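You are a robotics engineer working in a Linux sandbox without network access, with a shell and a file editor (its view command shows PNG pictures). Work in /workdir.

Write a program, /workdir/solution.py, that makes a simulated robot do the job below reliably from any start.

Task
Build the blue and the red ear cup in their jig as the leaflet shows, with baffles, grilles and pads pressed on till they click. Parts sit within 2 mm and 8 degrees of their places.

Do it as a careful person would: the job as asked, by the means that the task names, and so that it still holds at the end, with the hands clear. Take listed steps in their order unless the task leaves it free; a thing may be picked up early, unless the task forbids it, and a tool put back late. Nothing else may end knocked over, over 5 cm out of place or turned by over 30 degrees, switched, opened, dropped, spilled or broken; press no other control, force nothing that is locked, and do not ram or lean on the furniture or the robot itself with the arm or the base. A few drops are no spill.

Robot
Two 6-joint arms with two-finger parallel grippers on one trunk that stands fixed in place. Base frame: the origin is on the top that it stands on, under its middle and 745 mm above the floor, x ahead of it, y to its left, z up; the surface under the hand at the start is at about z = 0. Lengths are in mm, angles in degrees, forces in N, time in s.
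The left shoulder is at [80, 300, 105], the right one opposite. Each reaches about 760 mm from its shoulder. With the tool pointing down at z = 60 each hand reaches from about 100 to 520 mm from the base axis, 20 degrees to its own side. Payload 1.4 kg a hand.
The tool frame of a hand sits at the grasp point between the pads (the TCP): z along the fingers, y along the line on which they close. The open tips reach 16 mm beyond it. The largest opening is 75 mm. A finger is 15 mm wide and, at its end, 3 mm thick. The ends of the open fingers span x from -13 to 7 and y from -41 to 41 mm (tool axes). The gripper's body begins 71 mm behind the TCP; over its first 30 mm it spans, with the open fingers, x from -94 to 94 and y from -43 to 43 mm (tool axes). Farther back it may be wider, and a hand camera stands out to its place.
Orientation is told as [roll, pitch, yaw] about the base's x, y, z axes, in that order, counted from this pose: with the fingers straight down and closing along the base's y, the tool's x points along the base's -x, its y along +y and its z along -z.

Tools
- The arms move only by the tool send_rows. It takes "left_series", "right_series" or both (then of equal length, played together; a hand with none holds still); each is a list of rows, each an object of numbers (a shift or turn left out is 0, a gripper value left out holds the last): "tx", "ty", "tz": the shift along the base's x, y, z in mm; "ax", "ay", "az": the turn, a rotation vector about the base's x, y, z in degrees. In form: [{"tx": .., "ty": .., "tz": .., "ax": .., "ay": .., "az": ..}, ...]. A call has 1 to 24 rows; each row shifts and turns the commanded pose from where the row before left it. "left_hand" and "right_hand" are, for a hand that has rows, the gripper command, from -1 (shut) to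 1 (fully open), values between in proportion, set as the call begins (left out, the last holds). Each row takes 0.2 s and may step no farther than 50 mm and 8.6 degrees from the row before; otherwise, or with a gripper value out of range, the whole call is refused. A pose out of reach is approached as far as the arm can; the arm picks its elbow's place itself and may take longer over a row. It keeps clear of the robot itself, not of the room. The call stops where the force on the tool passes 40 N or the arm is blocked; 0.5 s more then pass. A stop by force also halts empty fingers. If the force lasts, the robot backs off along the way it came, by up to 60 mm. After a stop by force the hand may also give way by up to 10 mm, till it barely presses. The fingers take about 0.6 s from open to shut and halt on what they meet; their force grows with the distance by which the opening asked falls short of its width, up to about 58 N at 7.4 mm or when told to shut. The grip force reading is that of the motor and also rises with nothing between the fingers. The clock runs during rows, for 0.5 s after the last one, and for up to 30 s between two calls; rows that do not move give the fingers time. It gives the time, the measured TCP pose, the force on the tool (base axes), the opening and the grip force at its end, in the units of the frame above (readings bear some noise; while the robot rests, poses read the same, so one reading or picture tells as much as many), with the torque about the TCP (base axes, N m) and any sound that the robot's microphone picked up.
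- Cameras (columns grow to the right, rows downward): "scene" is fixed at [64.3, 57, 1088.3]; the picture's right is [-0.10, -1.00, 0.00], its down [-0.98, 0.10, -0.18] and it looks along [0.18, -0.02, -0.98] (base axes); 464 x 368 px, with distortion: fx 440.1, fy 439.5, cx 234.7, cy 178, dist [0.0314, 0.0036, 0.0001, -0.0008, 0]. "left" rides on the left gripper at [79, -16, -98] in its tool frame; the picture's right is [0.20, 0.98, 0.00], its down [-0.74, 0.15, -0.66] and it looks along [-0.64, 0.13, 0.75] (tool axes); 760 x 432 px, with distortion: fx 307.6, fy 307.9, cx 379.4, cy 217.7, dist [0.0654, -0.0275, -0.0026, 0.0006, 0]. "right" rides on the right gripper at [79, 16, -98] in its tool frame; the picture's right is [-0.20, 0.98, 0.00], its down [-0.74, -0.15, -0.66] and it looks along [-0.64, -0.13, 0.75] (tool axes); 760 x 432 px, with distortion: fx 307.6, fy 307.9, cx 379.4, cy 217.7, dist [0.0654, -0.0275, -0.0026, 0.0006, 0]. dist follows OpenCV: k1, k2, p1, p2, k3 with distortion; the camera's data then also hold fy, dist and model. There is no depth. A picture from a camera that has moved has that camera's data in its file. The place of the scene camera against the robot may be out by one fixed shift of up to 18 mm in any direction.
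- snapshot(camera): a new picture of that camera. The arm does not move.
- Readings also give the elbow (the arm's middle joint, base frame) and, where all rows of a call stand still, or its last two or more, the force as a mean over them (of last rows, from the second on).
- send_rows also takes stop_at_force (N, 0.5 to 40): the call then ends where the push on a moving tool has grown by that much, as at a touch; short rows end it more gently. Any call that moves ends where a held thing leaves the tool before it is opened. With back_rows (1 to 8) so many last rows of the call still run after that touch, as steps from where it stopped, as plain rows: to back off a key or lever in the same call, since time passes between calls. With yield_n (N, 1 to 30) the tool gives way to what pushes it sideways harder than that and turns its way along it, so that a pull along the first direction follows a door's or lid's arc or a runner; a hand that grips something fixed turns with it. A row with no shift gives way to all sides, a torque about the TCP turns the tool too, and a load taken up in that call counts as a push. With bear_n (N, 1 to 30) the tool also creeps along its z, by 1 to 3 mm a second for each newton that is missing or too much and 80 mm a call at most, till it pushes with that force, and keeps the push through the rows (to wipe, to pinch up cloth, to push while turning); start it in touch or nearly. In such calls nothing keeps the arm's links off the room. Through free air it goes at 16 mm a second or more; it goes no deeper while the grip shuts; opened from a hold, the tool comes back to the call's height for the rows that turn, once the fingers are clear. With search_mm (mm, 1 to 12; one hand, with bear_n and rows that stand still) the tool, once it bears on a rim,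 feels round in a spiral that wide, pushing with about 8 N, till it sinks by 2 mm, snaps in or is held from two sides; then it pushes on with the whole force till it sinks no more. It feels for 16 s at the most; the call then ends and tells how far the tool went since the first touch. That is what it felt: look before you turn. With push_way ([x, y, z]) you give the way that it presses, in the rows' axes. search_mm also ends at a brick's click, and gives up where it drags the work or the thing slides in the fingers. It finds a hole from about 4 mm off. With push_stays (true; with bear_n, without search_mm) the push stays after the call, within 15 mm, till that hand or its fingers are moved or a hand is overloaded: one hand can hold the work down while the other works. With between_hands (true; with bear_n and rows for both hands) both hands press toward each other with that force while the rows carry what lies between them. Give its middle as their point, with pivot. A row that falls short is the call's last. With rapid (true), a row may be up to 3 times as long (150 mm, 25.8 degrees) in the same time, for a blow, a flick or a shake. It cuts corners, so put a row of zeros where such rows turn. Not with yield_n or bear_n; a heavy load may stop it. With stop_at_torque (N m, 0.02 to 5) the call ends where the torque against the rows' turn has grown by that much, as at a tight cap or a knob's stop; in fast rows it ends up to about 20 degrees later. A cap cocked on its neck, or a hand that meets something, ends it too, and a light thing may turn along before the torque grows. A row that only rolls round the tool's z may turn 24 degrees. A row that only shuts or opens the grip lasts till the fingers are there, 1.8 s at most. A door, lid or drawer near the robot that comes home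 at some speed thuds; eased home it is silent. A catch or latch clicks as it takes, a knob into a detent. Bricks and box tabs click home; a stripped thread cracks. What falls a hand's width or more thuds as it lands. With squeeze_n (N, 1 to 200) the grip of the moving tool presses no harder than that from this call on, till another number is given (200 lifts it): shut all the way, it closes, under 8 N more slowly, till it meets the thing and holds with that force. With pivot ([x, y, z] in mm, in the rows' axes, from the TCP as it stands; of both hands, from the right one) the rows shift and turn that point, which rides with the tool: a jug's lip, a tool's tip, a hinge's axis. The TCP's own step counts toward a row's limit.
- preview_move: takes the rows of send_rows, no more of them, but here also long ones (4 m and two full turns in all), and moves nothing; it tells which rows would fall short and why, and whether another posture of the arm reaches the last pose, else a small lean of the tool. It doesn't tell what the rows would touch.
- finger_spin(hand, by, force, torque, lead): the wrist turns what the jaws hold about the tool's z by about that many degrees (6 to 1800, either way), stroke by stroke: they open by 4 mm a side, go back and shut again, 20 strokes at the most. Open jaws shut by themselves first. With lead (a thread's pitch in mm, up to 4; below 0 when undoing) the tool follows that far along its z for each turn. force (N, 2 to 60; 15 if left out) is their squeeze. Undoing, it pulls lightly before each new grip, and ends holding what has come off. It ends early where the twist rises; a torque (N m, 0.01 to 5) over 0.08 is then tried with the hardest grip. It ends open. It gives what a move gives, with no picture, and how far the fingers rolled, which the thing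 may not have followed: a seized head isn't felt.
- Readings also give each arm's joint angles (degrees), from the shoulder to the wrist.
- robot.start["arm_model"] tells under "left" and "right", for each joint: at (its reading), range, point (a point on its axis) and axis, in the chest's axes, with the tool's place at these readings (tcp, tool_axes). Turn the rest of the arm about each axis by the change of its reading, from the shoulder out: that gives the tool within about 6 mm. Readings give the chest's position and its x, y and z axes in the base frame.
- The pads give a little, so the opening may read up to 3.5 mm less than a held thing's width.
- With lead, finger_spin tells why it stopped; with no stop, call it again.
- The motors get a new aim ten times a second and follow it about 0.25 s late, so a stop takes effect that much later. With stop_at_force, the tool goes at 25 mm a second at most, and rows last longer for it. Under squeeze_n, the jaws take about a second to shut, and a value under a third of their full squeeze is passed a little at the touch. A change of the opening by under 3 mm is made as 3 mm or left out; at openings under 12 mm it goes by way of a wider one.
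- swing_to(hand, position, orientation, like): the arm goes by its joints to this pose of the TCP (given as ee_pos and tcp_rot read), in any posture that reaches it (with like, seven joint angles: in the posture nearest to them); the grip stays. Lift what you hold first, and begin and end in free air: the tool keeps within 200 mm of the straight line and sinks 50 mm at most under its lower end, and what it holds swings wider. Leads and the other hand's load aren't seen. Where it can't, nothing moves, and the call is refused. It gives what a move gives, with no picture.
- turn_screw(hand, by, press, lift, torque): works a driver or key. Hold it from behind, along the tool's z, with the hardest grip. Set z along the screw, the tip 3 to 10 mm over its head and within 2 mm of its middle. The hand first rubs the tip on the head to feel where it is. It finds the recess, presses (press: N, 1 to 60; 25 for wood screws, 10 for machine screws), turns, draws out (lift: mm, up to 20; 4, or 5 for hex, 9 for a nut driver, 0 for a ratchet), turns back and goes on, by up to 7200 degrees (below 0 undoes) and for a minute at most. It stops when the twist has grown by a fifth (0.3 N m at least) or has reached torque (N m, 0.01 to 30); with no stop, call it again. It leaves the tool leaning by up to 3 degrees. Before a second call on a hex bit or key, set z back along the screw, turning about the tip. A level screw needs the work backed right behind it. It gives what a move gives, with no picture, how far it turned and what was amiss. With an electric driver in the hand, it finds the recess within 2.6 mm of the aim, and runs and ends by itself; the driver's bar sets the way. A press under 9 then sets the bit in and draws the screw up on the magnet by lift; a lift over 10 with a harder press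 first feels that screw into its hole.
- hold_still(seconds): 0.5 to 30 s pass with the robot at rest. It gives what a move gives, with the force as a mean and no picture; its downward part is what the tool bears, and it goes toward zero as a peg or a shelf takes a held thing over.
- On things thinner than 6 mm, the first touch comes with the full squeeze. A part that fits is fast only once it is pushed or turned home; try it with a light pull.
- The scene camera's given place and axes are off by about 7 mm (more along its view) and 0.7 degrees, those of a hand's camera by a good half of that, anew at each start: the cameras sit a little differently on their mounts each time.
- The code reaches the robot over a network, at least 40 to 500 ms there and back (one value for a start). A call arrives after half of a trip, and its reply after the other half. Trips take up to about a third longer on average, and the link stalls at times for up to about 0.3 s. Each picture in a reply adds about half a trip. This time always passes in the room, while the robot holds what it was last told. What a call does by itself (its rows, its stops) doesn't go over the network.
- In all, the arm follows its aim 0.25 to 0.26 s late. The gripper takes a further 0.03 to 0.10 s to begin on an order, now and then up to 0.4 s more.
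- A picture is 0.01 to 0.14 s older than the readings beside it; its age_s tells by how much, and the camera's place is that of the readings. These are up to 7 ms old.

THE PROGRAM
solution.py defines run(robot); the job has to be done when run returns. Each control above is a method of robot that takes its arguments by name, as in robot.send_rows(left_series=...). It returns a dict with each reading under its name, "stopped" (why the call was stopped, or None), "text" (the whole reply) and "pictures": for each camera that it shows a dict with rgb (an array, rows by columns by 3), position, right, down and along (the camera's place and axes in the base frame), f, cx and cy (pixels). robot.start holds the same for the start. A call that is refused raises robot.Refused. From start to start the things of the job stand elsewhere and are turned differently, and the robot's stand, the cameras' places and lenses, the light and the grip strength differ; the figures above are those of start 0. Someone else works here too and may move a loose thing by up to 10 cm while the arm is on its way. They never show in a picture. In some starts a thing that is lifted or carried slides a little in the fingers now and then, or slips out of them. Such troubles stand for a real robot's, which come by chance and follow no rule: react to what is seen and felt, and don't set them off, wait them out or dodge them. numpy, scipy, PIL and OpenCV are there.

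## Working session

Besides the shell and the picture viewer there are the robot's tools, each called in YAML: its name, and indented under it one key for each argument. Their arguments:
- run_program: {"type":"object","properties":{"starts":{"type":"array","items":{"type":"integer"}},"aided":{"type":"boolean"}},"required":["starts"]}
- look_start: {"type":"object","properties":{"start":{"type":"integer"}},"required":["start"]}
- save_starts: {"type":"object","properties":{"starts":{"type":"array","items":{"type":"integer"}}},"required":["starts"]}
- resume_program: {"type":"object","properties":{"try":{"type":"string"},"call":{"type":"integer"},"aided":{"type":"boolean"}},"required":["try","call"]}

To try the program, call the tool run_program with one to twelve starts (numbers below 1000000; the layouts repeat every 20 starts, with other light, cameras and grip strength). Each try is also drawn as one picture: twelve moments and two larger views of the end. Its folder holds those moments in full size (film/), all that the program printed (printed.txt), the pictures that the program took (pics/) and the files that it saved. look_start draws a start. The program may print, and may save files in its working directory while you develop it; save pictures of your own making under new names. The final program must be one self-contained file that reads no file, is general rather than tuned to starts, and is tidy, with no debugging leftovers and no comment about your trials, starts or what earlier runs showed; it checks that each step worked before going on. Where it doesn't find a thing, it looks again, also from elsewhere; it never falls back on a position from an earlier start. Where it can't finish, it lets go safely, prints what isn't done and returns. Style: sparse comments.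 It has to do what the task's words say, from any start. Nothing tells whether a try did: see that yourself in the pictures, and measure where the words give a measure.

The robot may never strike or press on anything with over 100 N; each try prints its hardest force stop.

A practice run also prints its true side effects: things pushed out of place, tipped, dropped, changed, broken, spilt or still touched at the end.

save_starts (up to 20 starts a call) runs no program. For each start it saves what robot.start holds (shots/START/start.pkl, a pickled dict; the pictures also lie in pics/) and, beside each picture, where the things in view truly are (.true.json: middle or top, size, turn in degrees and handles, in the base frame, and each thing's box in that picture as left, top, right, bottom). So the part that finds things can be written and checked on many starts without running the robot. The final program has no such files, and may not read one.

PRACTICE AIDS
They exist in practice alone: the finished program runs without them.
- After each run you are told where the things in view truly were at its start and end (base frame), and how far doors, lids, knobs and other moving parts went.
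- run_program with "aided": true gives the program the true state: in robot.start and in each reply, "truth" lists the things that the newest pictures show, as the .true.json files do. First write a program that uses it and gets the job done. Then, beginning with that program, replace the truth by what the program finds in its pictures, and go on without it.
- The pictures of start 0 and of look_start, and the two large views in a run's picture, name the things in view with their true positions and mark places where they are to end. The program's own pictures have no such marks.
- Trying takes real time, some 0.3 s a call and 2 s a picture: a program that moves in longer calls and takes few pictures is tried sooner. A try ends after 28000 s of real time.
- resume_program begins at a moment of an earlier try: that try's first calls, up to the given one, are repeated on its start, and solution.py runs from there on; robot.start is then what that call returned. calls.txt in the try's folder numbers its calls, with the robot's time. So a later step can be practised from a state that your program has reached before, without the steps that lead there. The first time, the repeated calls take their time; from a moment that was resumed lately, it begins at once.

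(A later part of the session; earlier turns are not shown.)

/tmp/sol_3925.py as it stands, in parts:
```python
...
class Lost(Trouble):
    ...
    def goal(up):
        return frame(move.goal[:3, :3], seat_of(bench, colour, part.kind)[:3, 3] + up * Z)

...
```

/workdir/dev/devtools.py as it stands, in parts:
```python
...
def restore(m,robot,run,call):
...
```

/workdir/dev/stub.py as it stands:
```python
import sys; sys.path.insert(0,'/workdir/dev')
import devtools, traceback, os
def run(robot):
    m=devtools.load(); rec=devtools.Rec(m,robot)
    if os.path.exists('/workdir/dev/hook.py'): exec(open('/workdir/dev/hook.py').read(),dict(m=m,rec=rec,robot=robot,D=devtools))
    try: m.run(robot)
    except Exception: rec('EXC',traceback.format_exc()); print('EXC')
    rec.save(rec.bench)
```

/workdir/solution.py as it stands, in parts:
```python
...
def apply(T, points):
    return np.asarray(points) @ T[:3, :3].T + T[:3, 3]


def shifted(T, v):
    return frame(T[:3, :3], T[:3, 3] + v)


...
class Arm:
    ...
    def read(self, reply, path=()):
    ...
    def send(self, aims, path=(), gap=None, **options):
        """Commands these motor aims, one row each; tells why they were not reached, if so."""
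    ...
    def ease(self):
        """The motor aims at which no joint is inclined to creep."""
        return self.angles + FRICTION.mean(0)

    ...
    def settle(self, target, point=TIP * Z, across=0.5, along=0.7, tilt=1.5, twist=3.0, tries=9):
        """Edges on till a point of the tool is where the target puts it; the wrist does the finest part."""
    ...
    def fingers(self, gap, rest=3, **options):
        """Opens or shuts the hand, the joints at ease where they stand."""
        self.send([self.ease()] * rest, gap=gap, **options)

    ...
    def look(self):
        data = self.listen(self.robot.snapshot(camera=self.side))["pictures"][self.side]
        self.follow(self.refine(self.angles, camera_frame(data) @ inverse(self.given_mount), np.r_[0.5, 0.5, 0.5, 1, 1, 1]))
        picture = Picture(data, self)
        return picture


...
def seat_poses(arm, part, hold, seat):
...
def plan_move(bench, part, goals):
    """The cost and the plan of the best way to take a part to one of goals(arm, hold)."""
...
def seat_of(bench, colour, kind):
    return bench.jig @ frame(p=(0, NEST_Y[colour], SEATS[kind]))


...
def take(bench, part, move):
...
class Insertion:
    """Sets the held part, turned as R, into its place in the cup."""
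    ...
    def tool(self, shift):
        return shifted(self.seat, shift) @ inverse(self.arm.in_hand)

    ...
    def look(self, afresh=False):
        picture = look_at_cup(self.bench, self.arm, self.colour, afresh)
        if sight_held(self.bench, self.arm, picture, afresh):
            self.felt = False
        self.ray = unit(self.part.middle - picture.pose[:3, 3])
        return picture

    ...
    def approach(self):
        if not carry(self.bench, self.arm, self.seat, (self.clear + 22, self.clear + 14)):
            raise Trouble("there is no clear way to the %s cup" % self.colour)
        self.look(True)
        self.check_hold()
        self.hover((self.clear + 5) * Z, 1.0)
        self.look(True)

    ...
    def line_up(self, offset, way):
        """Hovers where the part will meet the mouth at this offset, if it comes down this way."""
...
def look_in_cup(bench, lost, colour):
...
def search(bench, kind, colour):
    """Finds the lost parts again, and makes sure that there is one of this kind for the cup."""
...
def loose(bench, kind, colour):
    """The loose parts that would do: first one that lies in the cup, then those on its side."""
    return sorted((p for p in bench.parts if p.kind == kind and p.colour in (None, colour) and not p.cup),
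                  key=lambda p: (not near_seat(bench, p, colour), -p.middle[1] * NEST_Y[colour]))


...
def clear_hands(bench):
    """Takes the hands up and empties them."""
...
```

```bash
cd /workdir; ls runs/048_start121/state runs/045_start106/state | head -50 | tr '\n' ' '; grep "^step grille" runs/045_start106/log.txt; cat > dev/hook_drop.py <<'EOF'
import numpy as np, time
RUN,CALL,KIND,COLOUR,N,HEIGHTS,OFFSETS=SETTINGS
b=D.restore(m,robot,RUN,CALL); rec.bench=b; rec.most=1e9; rec.cap=1e9; rng=np.random.default_rng(int(time.time())); Z=m.Z
out=open('drops.txt','w',buffering=1)
def state(arm):
    arm.look(); seat=m.seat_of(b,COLOUR,'shell')[:3,3]
    return {D.KIND[t['name']]:t for t in rec.truths[-1] if t['name'] in D.KIND and np.hypot(*(t['centre']-seat)[:2])<25}
def run(robot):
    part=m.loose(b,KIND,COLOUR)[0]; seat=m.seat_of(b,COLOUR,KIND); count=0; fails=0
    while count<N and fails<6:
        try:
            cost,move=m.plan_move(b,part,lambda arm,hold:m.seat_poses(arm,part,hold,seat))
            m.take(b,part,move); arm=move.arm; b.failed.clear()
            ins=m.Insertion(b,arm,COLOUR,move.goal[:3,:3]); ins.approach(); ins.line_up(0*Z,-Z)
            arm.held=None; arm.fingers(arm.width+6,rest=4); low=ins.tool(2.0*Z); after=state(arm)
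            while count<N:
                if KIND not in after or after[KIND]['tilt']>2 or after[KIND]['centre'][2]>42.5 and KIND=='grille': break
                arm.move(m.shifted(low,1.5*Z),pace=5,rest=1,care=1); arm.settle(low,across=0.6,along=0.6,tries=4)
                arm.fingers(0,squeeze_n=30,rest=7); rest=arm.pose
                h=rng.choice(HEIGHTS); r=rng.choice(OFFSETS); a=rng.uniform(0,6.283)
                arm.move(m.shifted(rest,7*Z),pace=4,rest=1)
                target=m.shifted(rest,[r*np.cos(a),r*np.sin(a),h]); point=arm.in_hand[:3,3]
                arm.settle(target,point,0.3,0.4,1.2,3,tries=5)
                got=m.apply(arm.pose,point)-m.apply(rest,point); before=state(arm)
                arm.send([arm.ease()]*2); arm.fingers(arm.width+6,rest=4); after=state(arm); count+=1
                dy={k:(after[k]['yaw']-before[k]['yaw']+180)%360-180 for k in after if k in before}
                out.write(repr(dict(h=float(h),r=float(r),got=got.round(2).tolist(),dy=dy,before={k:(t['centre'],t['tilt']) for k,t in before.items()},after={k:(t['centre'],t['tilt']) for k,t in after.items()}))+'\n')
            arm.move(m.shifted(arm.pose,25*Z),pace=8,rest=2)
            t=after.get(KIND); b.parts.remove(part); m.look_in_cup(b,part,COLOUR); part=m.loose(b,KIND,COLOUR)[0]
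        except m.Trouble as e:
            fails+=1; rec('TROUBLE',e); m.clear_hands(b); m.search(b,KIND,COLOUR); part=m.loose(b,KIND,COLOUR)[0]
m.run=run
EOF
(echo "SETTINGS=('048_start121',710,'grille','blue',120,[4.7,6.2,7.5],[0.8,1.4,1.9])"; cat dev/hook_drop.py) > dev/hook.py; cp dev/stub.py solution.py; sed -n '708,712p' runs/048_start121/calls.txt; grep -c . runs/048_start121/calls.txt; grep -n "step grille blue" -B3 runs/048_start121/log.txt | cut -c1-100
```

```text
runs/045_start106/state: 144.pkl 167.pkl 202.pkl 232.pkl 240.pkl 280.pkl 335.pkl 378.pkl 425.pkl 478.pkl 530.pkl 575.pkl 621.pkl 666.pkl 716.pkl 757.pkl 805.pkl ground.pkl  runs/048_start121/state: 144.pkl 191.pkl 235.pkl 258.pkl 312.pkl 366.pkl 413.pkl 458.pkl 507.pkl 552.pkl 596.pkl 660.pkl 710.pkl 764.pkl 787.pkl 845.pkl 863.pkl 926.pkl ground.pkl step grille blue call 666
step grille red call 716
708 847.0 s send_rows
709 848.9 s send_rows
710 849.0 s snapshot
711 853.0 s preview_move
712 856.0 s send_rows
974
1450-  sight driver pic 153 agr 0.94 at [ 297.2 -136.6   35.5] tilt 0.4 moved [ 0.2  0.  -2.5] TRUE 
1451-  sight driver pic 153 agr 0.49 at [ 297.2 -136.7   40.4] tilt 3.4 moved [ 0.3  0.5 -0.4] TRUE 
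1452-[804] rests driver [ 0.13  0.06 -0.39] 0.1 -0.02 -0.18 0
1453:step grille blue call 710
```

resume_program:
  try: "048_start121"
  call: 710
  aided: true

```text
start 121: the program crashed; ended at 4142 s after 2909 calls; force stops 0; side effects: none; picture: runs/052_start121/film.png
truly, at the start (base frame, mm): cup shell middle [114.0, 128.0, 12.0], turned -61.0 degrees; lamp lens middle [507.0, 291.0, 5.0], turned -159.0 degrees; speaker driver middle [201.0, 23.0, 6.0], turned 61.0 degrees; cup shell middle [286.0, -313.0, 18.0], turned 144.0 degrees; lamp lens middle [390.0, 46.0, 5.0], turned -127.0 degrees; round lamp board middle [395.0, -130.0, 7.0], turned -64.0 degrees; speaker driver middle [500.0, -406.0, 6.0], turned 22.0 degrees; baffle ring middle [399.0, 260.0, 18.0], turned -90.0 degrees; speaker grille middle [317.0, 265.0, 16.0], turned -90.0 degrees; ear pad middle [496.0, 220.0, 8.0], turned 117.0 degrees; baffle ring middle [399.0, -430.0, 18.0], turned -90.0 degrees; speaker grille middle [317.0, -435.0, 16.0], turned -90.0 degrees; ear pad middle [266.0, -219.0, 12.0], turned -58.0 degrees; leaflet middle [600.0, -89.0, 133.0], turned -93.0 degrees; small pad carton middle [657.0, 395.0, 50.0], turned -92.0 degrees; small driver carton middle [657.0, -555.0, 50.0], turned -95.0 degrees
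truly, at the end (base frame, mm): cup shell middle [297.0, -33.0, 20.0], turned -73.0 degrees; cup shell middle [296.0, -137.0, 20.0], turned -153.0 degrees; speaker driver middle [296.0, -137.0, 36.0], turned 70.0 degrees; baffle ring middle [297.0, -33.0, 33.0], turned -119.0 degrees; speaker grille middle [297.0, -33.0, 42.0], turned -16.0 degrees; ear pad middle [496.0, 220.0, 8.0], turned 117.0 degrees; baffle ring middle [296.0, -137.0, 33.0], turned -27.0 degrees; speaker grille middle [317.0, -435.0, 16.0], turned -90.0 degrees; ear pad middle [266.0, -219.0, 12.0], turned -58.0 degrees; leaflet middle [600.0, -89.0, 133.0], turned -93.0 degrees; small pad carton middle [657.0, 395.0, 50.0], turned -92.0 degrees
Traceback (most recent call last):
  File "solution.py", line 8, in run
    rec.save(rec.bench)
    ~~~~~~~~^^^^^^^^^^^
  File "/workdir/dev/devtools.py", line 57, in save
    pickle.dump(dict(bench=bench,pics=s.pics,sends=s.sends,sights=s.sights,truths=s.truths,start={k:v for k,v in s.robot.start.items()},**more),open('data.pkl','wb'))
    ~~~~~~~~~~~^^^^^^^^^^^^^^^^^^^^^^^^^^^^^^^^^^^^^^^^^^^^^^^^^^^^^^^^^^^^^^^^^^^^^^^^^^^^^^^^^^^^^^^^^^^^^^^^^^^^^^^^^^^^^^^^^^^^^^^^^^^^^^^^^^^^^^^^^^^^^^^^^^^^^^^
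_pickle.PicklingError: Can't pickle <class 'sol.Bench'>: it's not the same object as sol.Bench
```

```bash
cd /workdir; cat > dev/drops.py <<'EOF'
import sys,glob,collections,numpy as np
kind=sys.argv[1]; R=[eval(l) for p in sys.argv[2:] for f in glob.glob(f'/workdir/runs/{p}*/drops.txt') for l in open(f)]
print(len(R)); C=collections.defaultdict(list)
for r in R:
    if kind not in r['after'] or kind not in r['dy']: continue
    g=r['got']; off=np.hypot(*g[:2]); a,t=r['after'][kind]
    C[(r['h'],0 if off<.5 else 1 if off<1.1 else 1.5 if off<1.7 else 2)].append(f"{abs(r['dy'][kind]):.0f}/{abs(r['dy']['shell']):.0f}"+('!' if t>2 else '')+('L' if r['after'].get('lens',(0,0))[1]>5 and r['before'].get('lens',(0,0))[1]<5 else ''))
for k,v in sorted(C.items()): print(k,len(v),' '.join(sorted(v,key=lambda s:int(s.split('/')[0]))))
EOF
python dev/drops.py grille 052; grep -c TROUBLE runs/052*/log.txt; head -2 runs/052*/drops.txt; tail -1 runs/052*/drops.txt
```

```text
120
(4.7, 0) 2 0/0 1/0
(4.7, 1) 8 0/0 0/0 0/0 0/0 1/0 1/0 1/0 1/0
(4.7, 1.5) 14 0/0 0/0 0/0 0/0 1/1 1/0 1/1 2/1 2/0 2/1 3/0 3/2 3/3 3/1
(4.7, 2) 14 0/0! 0/0! 0/0! 0/0! 1/1 1/1 1/0 2/0 2/1 2/1 2/0! 4/1 4/1 6/0!
(6.2, 1) 14 0/0 0/0 0/0 0/0 0/0 0/0 0/0 0/0 1/1 1/0 1/0 1/0 2/0 2/0
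(6.2, 1.5) 12 0/0 0/0 1/0 1/0 1/1 1/0 1/1! 2/0! 2/0 2/0 3/0 4/0!
(6.2, 2) 17 0/0! 0/2 0/0! 0/0! 0/0 1/1 1/0! 1/0! 1/0 1/1 2/1 2/1 3/0 3/0 7/2! 10/16 13/0!
(7.5, 0) 3 0/0 0/0 1/0
(7.5, 1) 8 0/0 0/0 0/0 1/0 1/1 1/0 1/0 2/0
(7.5, 1.5) 13 0/0 0/0 0/0 0/0 1/0 1/0 1/0 1/0 1/0 1/0 2/1 3/0 24/1
(7.5, 2) 15 0/0 0/0 0/0 1/0 1/1 1/0! 1/1 1/0 1/0 1/0! 1/0! 1/1 2/1 3/1 3/0
2
{'h': 4.7, 'r': 0.8, 'got': [0.15, 0.26, 3.57], 'dy': {'shell': 0.0, 'driver': 0.0, 'lens': 0.0, 'baffle': 0.0, 'grille': 0.0}, 'before': {'shell': ([298.0, -33.0, 20.0], 0), 'driver': ([298.0, -33.0, 36.0], 0), 'lens': ([298.0, -33.0, 14.0], 0), 'baffle': ([298.0, -33.0, 33.0], 0), 'grille': ([298.0, -33.0, 46.0], 1)}, 'after': {'shell': ([298.0, -33.0, 20.0], 0), 'driver': ([298.0, -33.0, 36.0], 0), 'lens': ([298.0, -33.0, 14.0], 0), 'baffle': ([298.0, -33.0, 33.0], 0), 'grille': ([298.0, -33.0, 42.0], 0)}}
{'h': 7.5, 'r': 1.4, 'got': [0.18, 1.29, 7.63], 'dy': {'shell': 0.0, 'driver': 0.0, 'lens': 0.0, 'baffle': 0.0, 'grille': -1.0}, 'before': {'shell': ([298.0, -33.0, 20.0], 0), 'driver': ([298.0, -33.0, 36.0], 0), 'lens': ([298.0, -33.0, 14.0], 0), 'baffle': ([298.0, -33.0, 33.0], 0), 'grille': ([298.0, -32.0, 50.0], 0)}, 'after': {'shell': ([298.0, -33.0, 20.0], 0), 'driver': ([298.0, -33.0, 36.0], 0), 'lens': ([298.0, -33.0, 14.0], 0), 'baffle': ([298.0, -33.0, 33.0], 0), 'grille': ([297.0, -33.0, 42.0], 0)}}
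{'h': 6.2, 'r': 0.8, 'got': [0.16, -1.15, 5.67], 'dy': {'shell': 0.0, 'driver': 0.0, 'lens': -1.0, 'baffle': -1.0, 'grille': 2.0}, 'before': {'shell': ([297.0, -32.0, 20.0], 0), 'driver': ([297.0, -32.0, 36.0], 0), 'lens': ([297.0, -32.0, 14.0], 0), 'baffle': ([297.0, -32.0, 33.0], 0), 'grille': ([297.0, -34.0, 48.0], 0)}, 'after': {'shell': ([297.0, -33.0, 20.0], 0), 'driver': ([297.0, -33.0, 36.0], 0), 'lens': ([297.0, -33.0, 14.0], 0), 'baffle': ([297.0, -33.0, 33.0], 0), 'grille': ([297.0, -33.0, 42.0], 0)}}
```

```bash
cd /workdir && ls && ls dev | head -80 && wc -l dev/solution_v2.py solution.py
```

```text
dev
lib
pics
runs
shots
solution.py
src
start0
surv
__pycache__
aimerr.py
bias.py
boardfit.py
build.py
cam.py
devtools.py
dips.py
drops.py
ed.py
errfit.py
ev.py
fin.py
fingfit.py
heldfit.py
hid2.py
hidden.py
hook.py
hook_drop.py
hook_slip.py
ins.py
jig_006_start0.pkl
jig_006_start4.pkl
jigba.py
jigerr.py
jigfit.pkl
jolt.py
jolt2.py
jolt3.py
kin.py
lash.py
lash2.py
leads.py
leads2.py
leaf.py
lensfit.py
lg.py
libfit.py
lint.py
marks.py
mkpics.py
mksurv.py
rawlib.py
refit.py
shapefit.py
slips.py
solution_v1.py
solution_v2.py
stiff.py
stub.py
t1.py
t10.py
t11.py
t12.py
t13.py
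t14.py
t15.py
t16.py
t17.py
t18.py
t19.py
t2.py
t20.py
t21.py
t22.py
t3.py
t4.py
t5.py
t6.py
t7.py
t8.py
t9.py
taps.py
tr.py
tru.py
yaw.py
z.py
zp.py
  2292 dev/solution_v2.py
     8 solution.py
  2300 total
```

```bash
cd /workdir && rm -f dev/hook.py && cp dev/solution_v2.py solution.py && python dev/lint.py solution.py; python -c "import ast;ast.parse(open('solution.py').read());print('ok')"; grep -n "open(\|pickle\|truth\|imwrite\|imread\|np.load\|np.save\|import " solution.py; md5sum solution.py dev/solution_v2.py; ls runs | tail -20
```

```text
ok
2:import heapq
3:from functools import cached_property
5:import cv2
6:import numpy as np
7:from scipy.ndimage import distance_transform_edt, gaussian_filter1d
8:from scipy.optimize import lsq_linear
9:from scipy.spatial.transform import Rotation
7203f3b6a44e7b6686a96b3da7b40f5e  solution.py
7203f3b6a44e7b6686a96b3da7b40f5e  dev/solution_v2.py
049_start124
049_start125
049_start126
049_start127
049_start128
049_start129
049_start130
049_start131
050_start132
050_start133
050_start134
050_start135
050_start136
050_start137
050_start138
050_start139
050_start140
050_start141
051_start135
052_start121
```

```bash
cd /workdir && sed -n 1,520p solution.py
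```

```text
"""Builds the blue and the red ear cup in their jig, in the order of the leaflet."""
import heapq
from functools import cached_property

import cv2
import numpy as np
from scipy.ndimage import distance_transform_edt, gaussian_filter1d
from scipy.optimize import lsq_linear
from scipy.spatial.transform import Rotation

X, Y, Z = np.eye(3)


class Trouble(Exception):
    """A step went wrong, but can be tried again."""


def unit(v):
    return v / (np.linalg.norm(v, axis=-1, keepdims=True) + 1e-12)


def turn(degrees):
    return cv2.Rodrigues(np.radians(np.asarray(degrees, float)))[0]


def turn_of(R):
    return Rotation.from_matrix(R).as_rotvec(degrees=True)


def frame(R=None, p=(0, 0, 0)):
    T = np.eye(4)
    T[:3, 3] = p
    if R is not None:
        T[:3, :3] = R
    return T


def inverse(T):
    return frame(T[:3, :3].T, -T[:3, :3].T @ T[:3, 3])


def apply(T, points):
    return np.asarray(points) @ T[:3, :3].T + T[:3, 3]


def shifted(T, v):
    return frame(T[:3, :3], T[:3, 3] + v)


def nudged(T, step):
    """T shifted by step[:3] and turned about its own origin by step[3:]."""
    return frame(turn(step[3:]) @ T[:3, :3], T[:3, 3] + step[:3])


def step_between(A, B):
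    return np.r_[B[:3, 3] - A[:3, 3], turn_of(B[:3, :3] @ A[:3, :3].T)]


def levelled(T, place=None):
    return frame(turn_onto(T[:3, 2], Z) @ T[:3, :3], T[:3, 3] if place is None else place)


def angle_between(a, b):
    return np.degrees(np.arccos(np.clip(unit(a) @ unit(b), -1, 1)))


def turn_onto(a, b):
    axis = np.cross(a, b)
    return turn(unit(axis if np.linalg.norm(axis) > 1e-9 else X) * angle_between(a, b))


def nearest_rotation(M):
    u, _, v = np.linalg.svd(np.array(M, float))
    return u @ v


def hand_axes(heading, lean=0.0):
    """Fingers down, the camera facing the heading, the tips leaning that way."""
    return turn(Z * heading) @ turn(-Y * lean) @ np.diag([-1.0, 1.0, -1.0])


def ramp(value, low, high):
    return np.clip((value - low) / (high - low), 0, 1)


def ring(radius, z=0.0, count=48):
    a = np.arange(count) * 2 * np.pi / count
    return np.c_[radius * np.cos(a), radius * np.sin(a), np.full(count, float(z))]


def spread(corners, counts, inset=0.08):
    """Points and directions along a chain of straight edges."""
    corners = np.array(corners, float)
    points, ways = [], []
    for a, b, count in zip(corners, corners[1:], counts):
        t = inset + (1 - 2 * inset) * (np.arange(count) + 0.5) / count
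        points.append(a + t[:, None] * (b - a))
        ways.append(np.tile(unit(b - a), (count, 1)))
    return np.vstack(points), np.vstack(ways)


# ---------------------------------------------------------------- arms

JOINTS = [0, 1, 3, 4, 5, 6]
# Degrees by which a motor's aim has to lead its joint, for either way.
FRICTION = np.array([[-0.42, -1.25, -0.95, -0.6, -0.62, -0.6], [0.38, 0.8, 0.8, 0.65, 0.58, 0.6]])
BREAKAWAY = 1.5  # the most that the shoulder needs to start downward
SCATTER = np.array([0.12, 0.2, 0.2, 0.12, 0.12, 0.15])
TAP_YIELD = np.array([0.26, 0.56, 0.47, 0.33, 0.34, 0.33])
TAP_LIMIT = np.array([3.2, 3.2, 3.2, 4, 4, 4])
# A link lags behind its motor by the backlash, and by a share of the motor's lead.
BACKLASH = np.array([0.075, 0.01, 0.025, 0.025, 0.02, 0.01])
FLEX = np.array([0.35, 0.066, 0.03, 0.063, 0.09, 0.13])
LAG = BACKLASH + FLEX * np.ptp(FRICTION, axis=0) / 2
STIFFNESS = np.array([1.05, 1.05, 1.05, 0.13, 0.13, 0.13])  # N m for each degree of lead
FULL_GAP = 75.0
TIP = 16.0
# Spread of an arm's unknown errors: joint zeros, lag, sag, tool and foot (shift, turn).
ERROR_SPREAD = np.r_[0.6, 0.7, 0.7, 4, 2, 2.5, [0.3] * 6, [0.25] * 4,
                     0.7, 0.7, 1.2, [0.3] * 3, [25.0] * 3, 0.25, 0.9]
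SAG = np.array([0.3, 0.35, 0.95, 0.8])  # degrees that the shoulder, elbow and wrist joints give under their load


def row_of(step):
    return dict(zip(("tx", "ty", "tz", "ax", "ay", "az"), map(float, step)))


class Arm:
    """One arm: its readings, its true pose as calibrated, and moves that allow for its friction."""

    def __init__(self, robot, side):
        self.robot, self.side = robot, side
        self.sign = 1 if side == "left" else -1
        start = robot.start
        model = start["arm_model"][side]
        chest = np.array(start["chest position"]) * Z
        self.zero = np.array(model["at"])[JOINTS]
        self.limits = np.array(model["range"])[JOINTS].T
        self.pivots = np.array(model["point"])[JOINTS] + chest
        self.axes = unit(np.array(model["axis"])[JOINTS])
        self.rest = frame(nearest_rotation(np.array(model["tool_axes"]).T), model["tcp"] + chest)
        self.foot = self.pivots[0] * [1, 1, 0]
        self.given_mount = inverse(self.rest) @ camera_frame(start["pictures"][side])
        self.mount = self.given_mount.copy()
        self.errors = np.zeros(len(ERROR_SPREAD))
        self.gains = np.ones(3, np.float32)
        self.local = np.eye(4)
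        self.lead = FRICTION.copy()
        self.slack = np.zeros(6)
        self.angles = self.zero.copy()
        self.read(start)
        self.aim = self.angles.copy()
        self.commanded, self.unsure = self.chain(self.aim)[0], False
        self.held = self.dropped = self.in_hand = self.width = self.parked = None
        self.snaps, self.calibrated = 0, False

    def chain(self, angles):
        """The tool's pose, its change per degree of each joint, and the joints' places."""
        R, t = np.eye(3), np.zeros(3)
        axes, pivots = np.empty((6, 3)), np.empty((6, 3))
        for i in range(6):
            axes[i], pivots[i] = R @ self.axes[i], R @ self.pivots[i] + t
            R = R @ turn(self.axes[i] * (angles[i] - self.zero[i]))
            t = pivots[i] - R @ self.pivots[i]
        T = frame(R, t) @ self.rest
        return T, np.vstack([np.radians(np.cross(axes, T[:3, 3] - pivots)).T, axes.T]), pivots

    def modelled(self, angles, lag, errors):
        T, J, pivots = self.chain(angles)
        reach = [np.linalg.norm((p - self.foot)[:2]) for p in (pivots[1], pivots[2], pivots[4])]
        links = angles + errors[:6] - lag * (1 + errors[6:12])
        wrist = np.sum(J[3:].T * np.cross(Z, apply(T, [-40, 0, -120]) - pivots), 1)[3:5] / 100
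        links[1:5] += (SAG + errors[12:16]) * np.r_[(reach[1] + 2 * reach[2]) / 800 - 1, (reach[2] - reach[1]) / 300 - 1, wrist]
        T = self.chain(links)[0] @ nudged(np.eye(4), errors[16:22])
        return nudged(frame(p=self.foot), np.r_[errors[22:], 0]) @ shifted(T, -self.foot)

    def pose_at(self, angles, lag=0.0):
        return self.local @ self.modelled(angles, lag, self.errors)

    @property
    def lag(self):
        lead = self.aim - self.ease()
        return BACKLASH * self.slack + FLEX * np.r_[np.clip(lead[0], -0.5, 0.5), lead[1:]]

    @property
    def pose(self):
        return self.pose_at(self.angles, self.lag)

    @property
    def heading(self):
        return np.degrees(np.arctan2(-self.pose[0, 1], self.pose[1, 1]))

    def distance_to(self, place):
        return np.linalg.norm((place - self.foot)[:2])

    def solve(self, target, angles):
        """Joint angles for a true pose, and their distance from the joints' ends (below 0: out of reach)."""
        weight, angles = np.r_[1, 1, 1, 3, 3, 3], angles.copy()
        for _ in range(25):
            miss = step_between(self.pose_at(angles), target) * weight
            if np.abs(miss).max() < 0.03:
                return angles, min((angles - self.limits[0]).min(), (self.limits[1] - angles).min())
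            J = self.chain(angles)[1] * weight[:, None]
            change = np.linalg.solve(J.T @ J + 0.01 * np.eye(6), J.T @ miss)
            angles += change * min(1, 30 / np.abs(change).max())
        return angles, -99.0

    def nearest(self, target, angles):
        """Joint angles that come nearest to a pose; at the joints' ends the tool leans rather than strays."""
        weight, angles = np.r_[1, 1, 1, 0.7, 0.7, 0.7], self.within_limits(angles, 1.3)
        for _ in range(12):
            miss = step_between(self.pose_at(angles), target) * weight
            J = np.vstack([self.chain(angles)[1] * weight[:, None], 0.1 * np.eye(6)])
            change = lsq_linear(J, np.r_[miss, np.zeros(6)], self.limits + [[1.2], [-1.2]] - angles, "bvls").x
            angles = angles + change * min(1, 15 / (np.abs(change).max() + 1e-9))
            if np.abs(change).max() < 0.01:
                break
        return angles

    def follow(self, angles):
        self.slack = np.clip(self.slack + (angles - self.angles) / BACKLASH, -1, 1)
        self.angles = angles

    def refine(self, angles, seen, weight):
        """Joint angles that agree with both the given ones and a pose of the tool."""
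        T, J, _ = self.chain(angles)
        J = J * weight[:, None]
        return angles + np.linalg.solve(J.T @ J + np.eye(6), J.T @ (step_between(T, seen) * weight))

    def read(self, reply, path=()):
        side, self.reply = self.side, reply
        R = Rotation.from_euler("xyz", reply[side + "_tcp_rot"], degrees=True).as_matrix() @ hand_axes(0)
        angles = self.refine(np.array(reply[side + "_joint angles"])[JOINTS],
                             frame(R, reply[side + "_ee_pos"]), np.r_[1, 1, 1, 0.7, 0.7, 0.7])
        for via in path:
            self.follow(np.where(np.abs(via - angles) > 0.7, via, self.angles))
        self.follow(angles)
        self.gap = reply[side + "_finger_gap"]
        self.force = np.array(reply[side + "_contact_force"])

    def rows_to(self, aims):
        """Rows that lead the commanded pose through these aims; the robot counts shifts in tenths of a millimetre."""
        rows = []
        for aim in aims:
            following = self.chain(aim)[0]
            step = step_between(self.commanded, following)
            for left in range(int(max(np.linalg.norm(step[:3]) / 49, np.linalg.norm(step[3:]) / 8.5)) + 1, 0, -1):
                step = step_between(self.commanded, following) / left
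                step = np.r_[step[:3].round(1), step[3:].round(2)]
                self.commanded = nudged(self.commanded, step)
                rows.append(row_of(step))
        return rows

    def listen(self, reply):
        self.snaps += any(line.startswith("heard") and ("snap" in line or "click" in line) for line in reply["text"].splitlines())
        return reply

    def within_limits(self, angles, margin=0.3):
        return np.clip(angles, self.limits[0] + margin, self.limits[1] - margin)

    def send(self, aims, path=(), gap=None, **options):
        """Commands these motor aims, one row each; tells why they were not reached, if so."""
        if gap is not None:
            options[self.side + "_hand"] = float(np.clip(2 * gap / FULL_GAP - 1, -1, 1))
        aims = self.within_limits(np.array(aims))
        rows, upset = self.rows_to(aims), None
        while rows and not upset:
            reply = self.robot.send_rows(**{self.side + "_series": rows[:24]}, **options)
            rows, upset = rows[24:], reply["stopped"] or ("out of reach" if "out of reach" in reply["text"] else None)
            self.listen(reply)
        self.read(reply, () if upset else path)
        self.aim = aims[-1]
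        if upset:
            self.aim, self.commanded, self.unsure = self.angles.copy(), self.chain(self.angles)[0], True
            if not reply["stopped"]:
                self.regain()
            elif self.held and "left the tool" in upset:
                self.held.pose = self.pose @ self.in_hand
                self.held, self.dropped = None, self.held
                raise Trouble("a %s has slipped out" % self.dropped.kind)
        return upset

    def regain(self):
        """Makes the commanded pose known again; the robot changes it where the arm falls short."""
        side, reply, here = self.side, self.reply, self.chain(self.angles)[0]
        outward = unit((here[:3, 3] - self.foot) * [1, 1, 0])
        for shift in (0 * Z, 4 * Z, 8 * Z + 4 * outward, 8 * Z - 4 * outward, 30 * Z):
            try:
                swung = self.robot.swing_to(hand=side, position=list(map(float, reply[side + "_ee_pos"] + shift)),
                                            orientation=reply[side + "_tcp_rot"], like=reply[side + "_joint angles"])
            except self.robot.Refused:
                continue
            self.aim, self.commanded, self.unsure = self.angles, shifted(here, shift), False
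            for _ in range(3):
                self.aim = self.refine(self.aim, self.commanded, np.full(6, 10.0))
            self.read(swung)
            return

    def aims_for(self, path, care=0.0):
        """Motor aims that lead each joint by its friction, so that it comes to rest on the path."""
        aims, last = [], self.angles
        way = np.zeros(6)
        for angles in path:
            way = np.where(np.abs(angles - last) > 0.02, np.sign(angles - last), way)
            lead = np.where(way > 0, self.lead[1], np.where(way < 0, self.lead[0], self.lead.mean(0)))
            aims.append(self.within_limits(angles + lead + way * (LAG - care * SCATTER)))
            last = angles
        return aims, way

    def learn(self, before, way):
        lead = self.aim - self.angles
        for j in np.flatnonzero(way):
            k = int(way[j] > 0)
            if (self.angles[j] - before[j]) * way[j] > 0.15 or (lead[j] - self.lead[k, j]) * way[j] > 0:
                self.lead[k, j] += 0.5 * (np.clip(lead[j], FRICTION[k, j] - 0.55, FRICTION[k, j] + 0.55) - self.lead[k, j])

    def run(self, path, gap=None, rest=0, care=0.0):
        """Follows a path of joint angles."""
        for i in range(0, len(path), 14):
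            part = path[i:i + 14]
            aims, way = self.aims_for(part, care)
            aims += aims[-1:] * (rest if i + 14 >= len(path) else 0)
            before = self.angles if len(part) < 3 else part[-3]
            upset = self.send(aims, part, gap)
            if not upset:
                self.learn(before, way)
            elif upset != "out of reach" or np.abs(self.angles - part[-1]).max() > 4:
                raise Trouble("the %s arm was stopped (%s)" % (self.side, upset))

    def sweep(self, start, end):
        """Joint angles along an even turn of all joints."""
        fine = [self.chain(start + (end - start) * t)[0] for t in np.linspace(0, 1, 7)]
        steps = np.array([step_between(a, b) for a, b in zip(fine, fine[1:])])
        count = int(6 * max(np.linalg.norm(steps[:, :3], axis=1).max() / 38,
                            np.linalg.norm(steps[:, 3:], axis=1).max() / 7.3)) + 1
        return [start + (end - start) * (i + 1) / count for i in range(count)]

    def allowed(self, aims):
        """Whether the robot would follow these aims without meeting itself, its fingers as open as they are."""
        poses = [self.chain(a)[0] for a in [self.aim] + aims[::-(len(aims) // 23 + 1)][::-1]]
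        rows = [row_of(step_between(a, b)) for a, b in zip(poses, poses[1:])]
        return "every row is in reach" in self.robot.preview_move(**{self.side + "_series": rows})["text"]

    def move(self, target, pace=30.0, **options):
        """Takes the tool along a straight line."""
        begin, path = self.pose_at(self.angles), [self.angles]
        step = step_between(begin, target)
        count = int(max(np.linalg.norm(step[:3]) / pace, np.linalg.norm(step[3:]) / 6)) + 1
        for i in range(count):
            path.append(self.nearest(nudged(begin, step * (i + 1) / count), path[-1]))
        self.run(path[1:], **options)

    def ease(self):
        """The motor aims at which no joint is inclined to creep."""
        return self.angles + FRICTION.mean(0)

    def tap(self, change, boost=0.0):
        """Turns joints by small angles with a short pulse, which is surer than a step against friction."""
        way = np.sign(change)
        wanted = np.abs(change) + (1 - self.slack * way) * BACKLASH
        outstretched = 0.55 * ramp(-self.angles[2], -120, -75) * np.eye(6)[1]
        pulse = way * np.minimum(np.ptp(FRICTION, axis=0) / 2 + 0.15 + outstretched + wanted / TAP_YIELD + boost, TAP_LIMIT)
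        return self.send([self.ease() + pulse, self.ease() + 0.5 * change])

    def settle(self, target, point=TIP * Z, across=0.5, along=0.7, tilt=1.5, twist=3.0, tries=9):
        """Edges on till a point of the tool is where the target puts it; the wrist does the finest part."""
        tolerance = np.r_[across, across, along, tilt, tilt, twist]
        offset, boost = frame(p=point), np.zeros(6)
        for attempt in range(tries + 1):
            now = self.pose @ offset
            miss = step_between(now, target @ offset) / tolerance
            worst = max(np.hypot(*miss[:2]), abs(miss[2]), np.hypot(*miss[3:5]), abs(miss[5]))
            if worst < 1 + 0.06 * attempt or attempt == tries:
                break
            J = self.chain(self.angles)[1]
            J[:3] += np.radians(np.cross(J[3:].T, now[:3, :3] @ point)).T
            J /= tolerance[:, None]
            options = []
            for bits in range(1, 64):
                used = [j for j in range(6) if bits >> j & 1]
                change = np.zeros(6)
                change[used] = np.linalg.lstsq(J[:, used], miss, rcond=None)[0]
                scatter = (0.04 + 0.2 * np.abs(change[used]))
                options.append((np.sum((J @ change - miss) ** 2) + np.sum((J[:, used] * scatter) ** 2), bits, change))
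            change, before = 0.85 * min(options)[2], self.angles
            boost = np.where(boost * change > 0, boost, 0)
            if self.tap(change, np.abs(boost)):
                break
            stuck = (self.angles - before) * np.sign(change) < 0.3 * np.abs(change)
            boost = np.where(stuck, boost + 0.3 * np.sign(change), 0)
        if attempt == tries:
            self.regain()
        return worst

    def sink(self, most, step=4.0):
        """Lowers the hand by the shoulder alone till it leans lightly on something; False if it sinks this far instead."""
        lever = -np.degrees(self.chain(self.angles)[1][2, 1]) / 1000
        firm, stride = BREAKAWAY + 2.5 * lever / STIFFNESS[1], np.degrees(step / 1000 / lever)
        aim, lowest, stuck = self.ease(), self.pose[2, 3] - most, False
        aim[1] = self.angles[1] + FRICTION[1, 1]
        while not stuck and self.pose[2, 3] > lowest:
            before, last, aim = self.pose[2, 3], aim, aim.copy()
            aim[1] = min(aim[1] + stride, self.angles[1] + firm)
            leaning = aim[1] > self.angles[1] + firm - 0.01
            stuck = self.send([(last + aim) / 2, aim, aim]) or (leaning and before - self.pose[2, 3] < 0.4)
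        return bool(stuck)

    def bear(self, force, point=TIP * Z, rows=4):
        """Pushes straight down at a point of the tool, with about this force beyond the joints' friction."""
        T, J, _ = self.chain(self.angles)
        torque = -force * np.degrees(J[2] + np.radians(np.cross(J[3:].T, T[:3, :3] @ point))[:, 2]) / 1000
        lead = torque / STIFFNESS
        aim = self.ease() + lead + np.clip(lead, -1, 1) * np.ptp(FRICTION, axis=0) / 2
        return self.send([self.aim + (aim - self.aim) * min(i / rows, 1) for i in range(1, rows + 3)])

    def drift(self, point):
        """How a point moves for each millimetre that the hand sinks."""
        J = self.chain(self.angles)[1]
        way = J[:3, 1] + np.radians(np.cross(J[3:, 1], point - self.pose[:3, 3]))
        return way / -way[2]

    def fingers(self, gap, rest=3, **options):
        """Opens or shuts the hand, the joints at ease where they stand."""
        self.send([self.ease()] * rest, gap=gap, **options)

    def widen(self, gap):
        if not self.held and self.gap < gap - 3:
            self.fingers(gap, rest=4)

    def look(self):
        data = self.listen(self.robot.snapshot(camera=self.side))["pictures"][self.side]
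        self.follow(self.refine(self.angles, camera_frame(data) @ inverse(self.given_mount), np.r_[0.5, 0.5, 0.5, 1, 1, 1]))
        picture = Picture(data, self)
        return picture


# ---------------------------------------------------------------- pictures

# A finger's outline as it shows, in the tool's frame, y counted outward from its pad.
FINGER = np.array([[6.1, 20.6, -45.3], [6, 7.6, -13.8], [6, 2.8, 13.7], [6, 0.2, 13.7], [-6.5, -0.2, 13.7],
                   [-46.7, 1.8, -32.3]])
FINGER_ROOT = np.array([[6.1, 24, -60.3], [6.1, 2, -60.3], [-30, 24, -60.3], [-70, 3, -52.3], [-46.7, 12, -32.3],
                        [-6.5, 2.8, 13.7]])


def camera_frame(data):
    return frame(nearest_rotation(np.array([data["right"], data["down"], data["along"]]).T), data["position"])


def finger_points(shape, gap, side):
    return (shape + Y * (gap if gap > 0.5 else -2.2) / 2) * [1, side, 1]


class Picture:
    """A hand camera's picture with the arm's state when it was taken."""

    def __init__(self, data, arm):
        self.arm, self.raw = arm, np.ascontiguousarray(data["rgb"])
        self.focus, self.centre = np.array([data["f"], data["fy"]]), np.array([data["cx"], data["cy"]])
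        self.lens = np.array(data["dist"], float)
        self.angles, self.lag, self.gap = arm.angles.copy(), arm.lag, arm.gap
        self.jig_view = None
        self.update()

    def update(self):
        self.tool = self.arm.pose_at(self.angles, self.lag)
        self.pose = self.tool @ self.arm.mount
        self.free = self.free_of_hand()

    def pixels(self, seen):
        """Pixels of points given in the camera's frame."""
        depth = np.maximum(seen[..., 2], 1e-3)
        x, y = seen[..., 0] / depth, seen[..., 1] / depth
        r = np.minimum(x * x + y * y, 2.6)
        k1, k2, p1, p2, k3 = self.lens
        g = 1 + r * (k1 + r * (k2 + r * k3))
        bent = np.stack([x * g + 2 * p1 * x * y + p2 * (r + 2 * x * x),
                         y * g + p1 * (r + 2 * y * y) + 2 * p2 * x * y], -1)
        return np.clip(bent * self.focus + self.centre, -9000, 9000)

    def project(self, points):
        return self.pixels((points - self.pose[:3, 3]) @ self.pose[:3, :3])

    def scale_at(self, point):
        """Pixels per millimetre."""
        return self.focus[0] / max((point - self.pose[:3, 3]) @ self.pose[:3, 2], 30)

    def free_of_hand(self):
        mask = np.ones(self.raw.shape[:2], np.uint8)
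        to_camera = inverse(self.arm.mount)
        for side in (1, -1):
            corners = finger_points(np.vstack([FINGER, FINGER_ROOT]), self.gap, side)
            for piece in (corners[[1, 2, 3, 4, 5, 11]], corners[[0, 1, 3, 5, 6, 7, 8, 9]]):
                outline = cv2.convexHull(np.int32(self.pixels(apply(to_camera, piece)) * 8))
                cv2.fillConvexPoly(mask, outline, 0, cv2.LINE_8, 3)
        mask[-90:, 60:-60] = 0
        mask[:2] = mask[-2:] = mask[:, :2] = mask[:, -2:] = 0
        return cv2.erode(mask, np.ones((5, 5), np.uint8))

    def sample(self, image, pixels, how=cv2.INTER_LINEAR):
        flat = np.float32(pixels).reshape(-1, 2)
        padded = np.zeros((-(-max(len(flat), 1) // 256) * 256, 2), np.float32)
        padded[:len(flat)] = flat
        values = cv2.remap(image, padded.reshape(-1, 256, 2), None, how)
        return values.reshape((-1,) + image.shape[2:])[:len(flat)].reshape(pixels.shape[:-1] + image.shape[2:])

    def colours(self, pixels):
        return self.sample(self.raw, pixels) * self.arm.gains

    def roughness(self):
        grey = cv2.GaussianBlur(np.float32(self.raw).mean(-1), (0, 0), 0.8)
        return ramp(np.hypot(*np.gradient(grey)) / (grey + 20), 0.01, 0.05)

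    @cached_property
    def unspeckled(self):
        """The picture with small dark spots filled in; thin dark lines stay."""
        strokes = [cv2.line(np.zeros((19, 19), np.uint8), (9 - x, 9 - y), (9 + x, 9 + y), 1)
                   for x, y, _ in np.rint(ring(9, 0, 16)[:8]).astype(int).tolist()]
        return np.min([cv2.morphologyEx(self.raw, cv2.MORPH_CLOSE, stroke) for stroke in strokes], 0)
```

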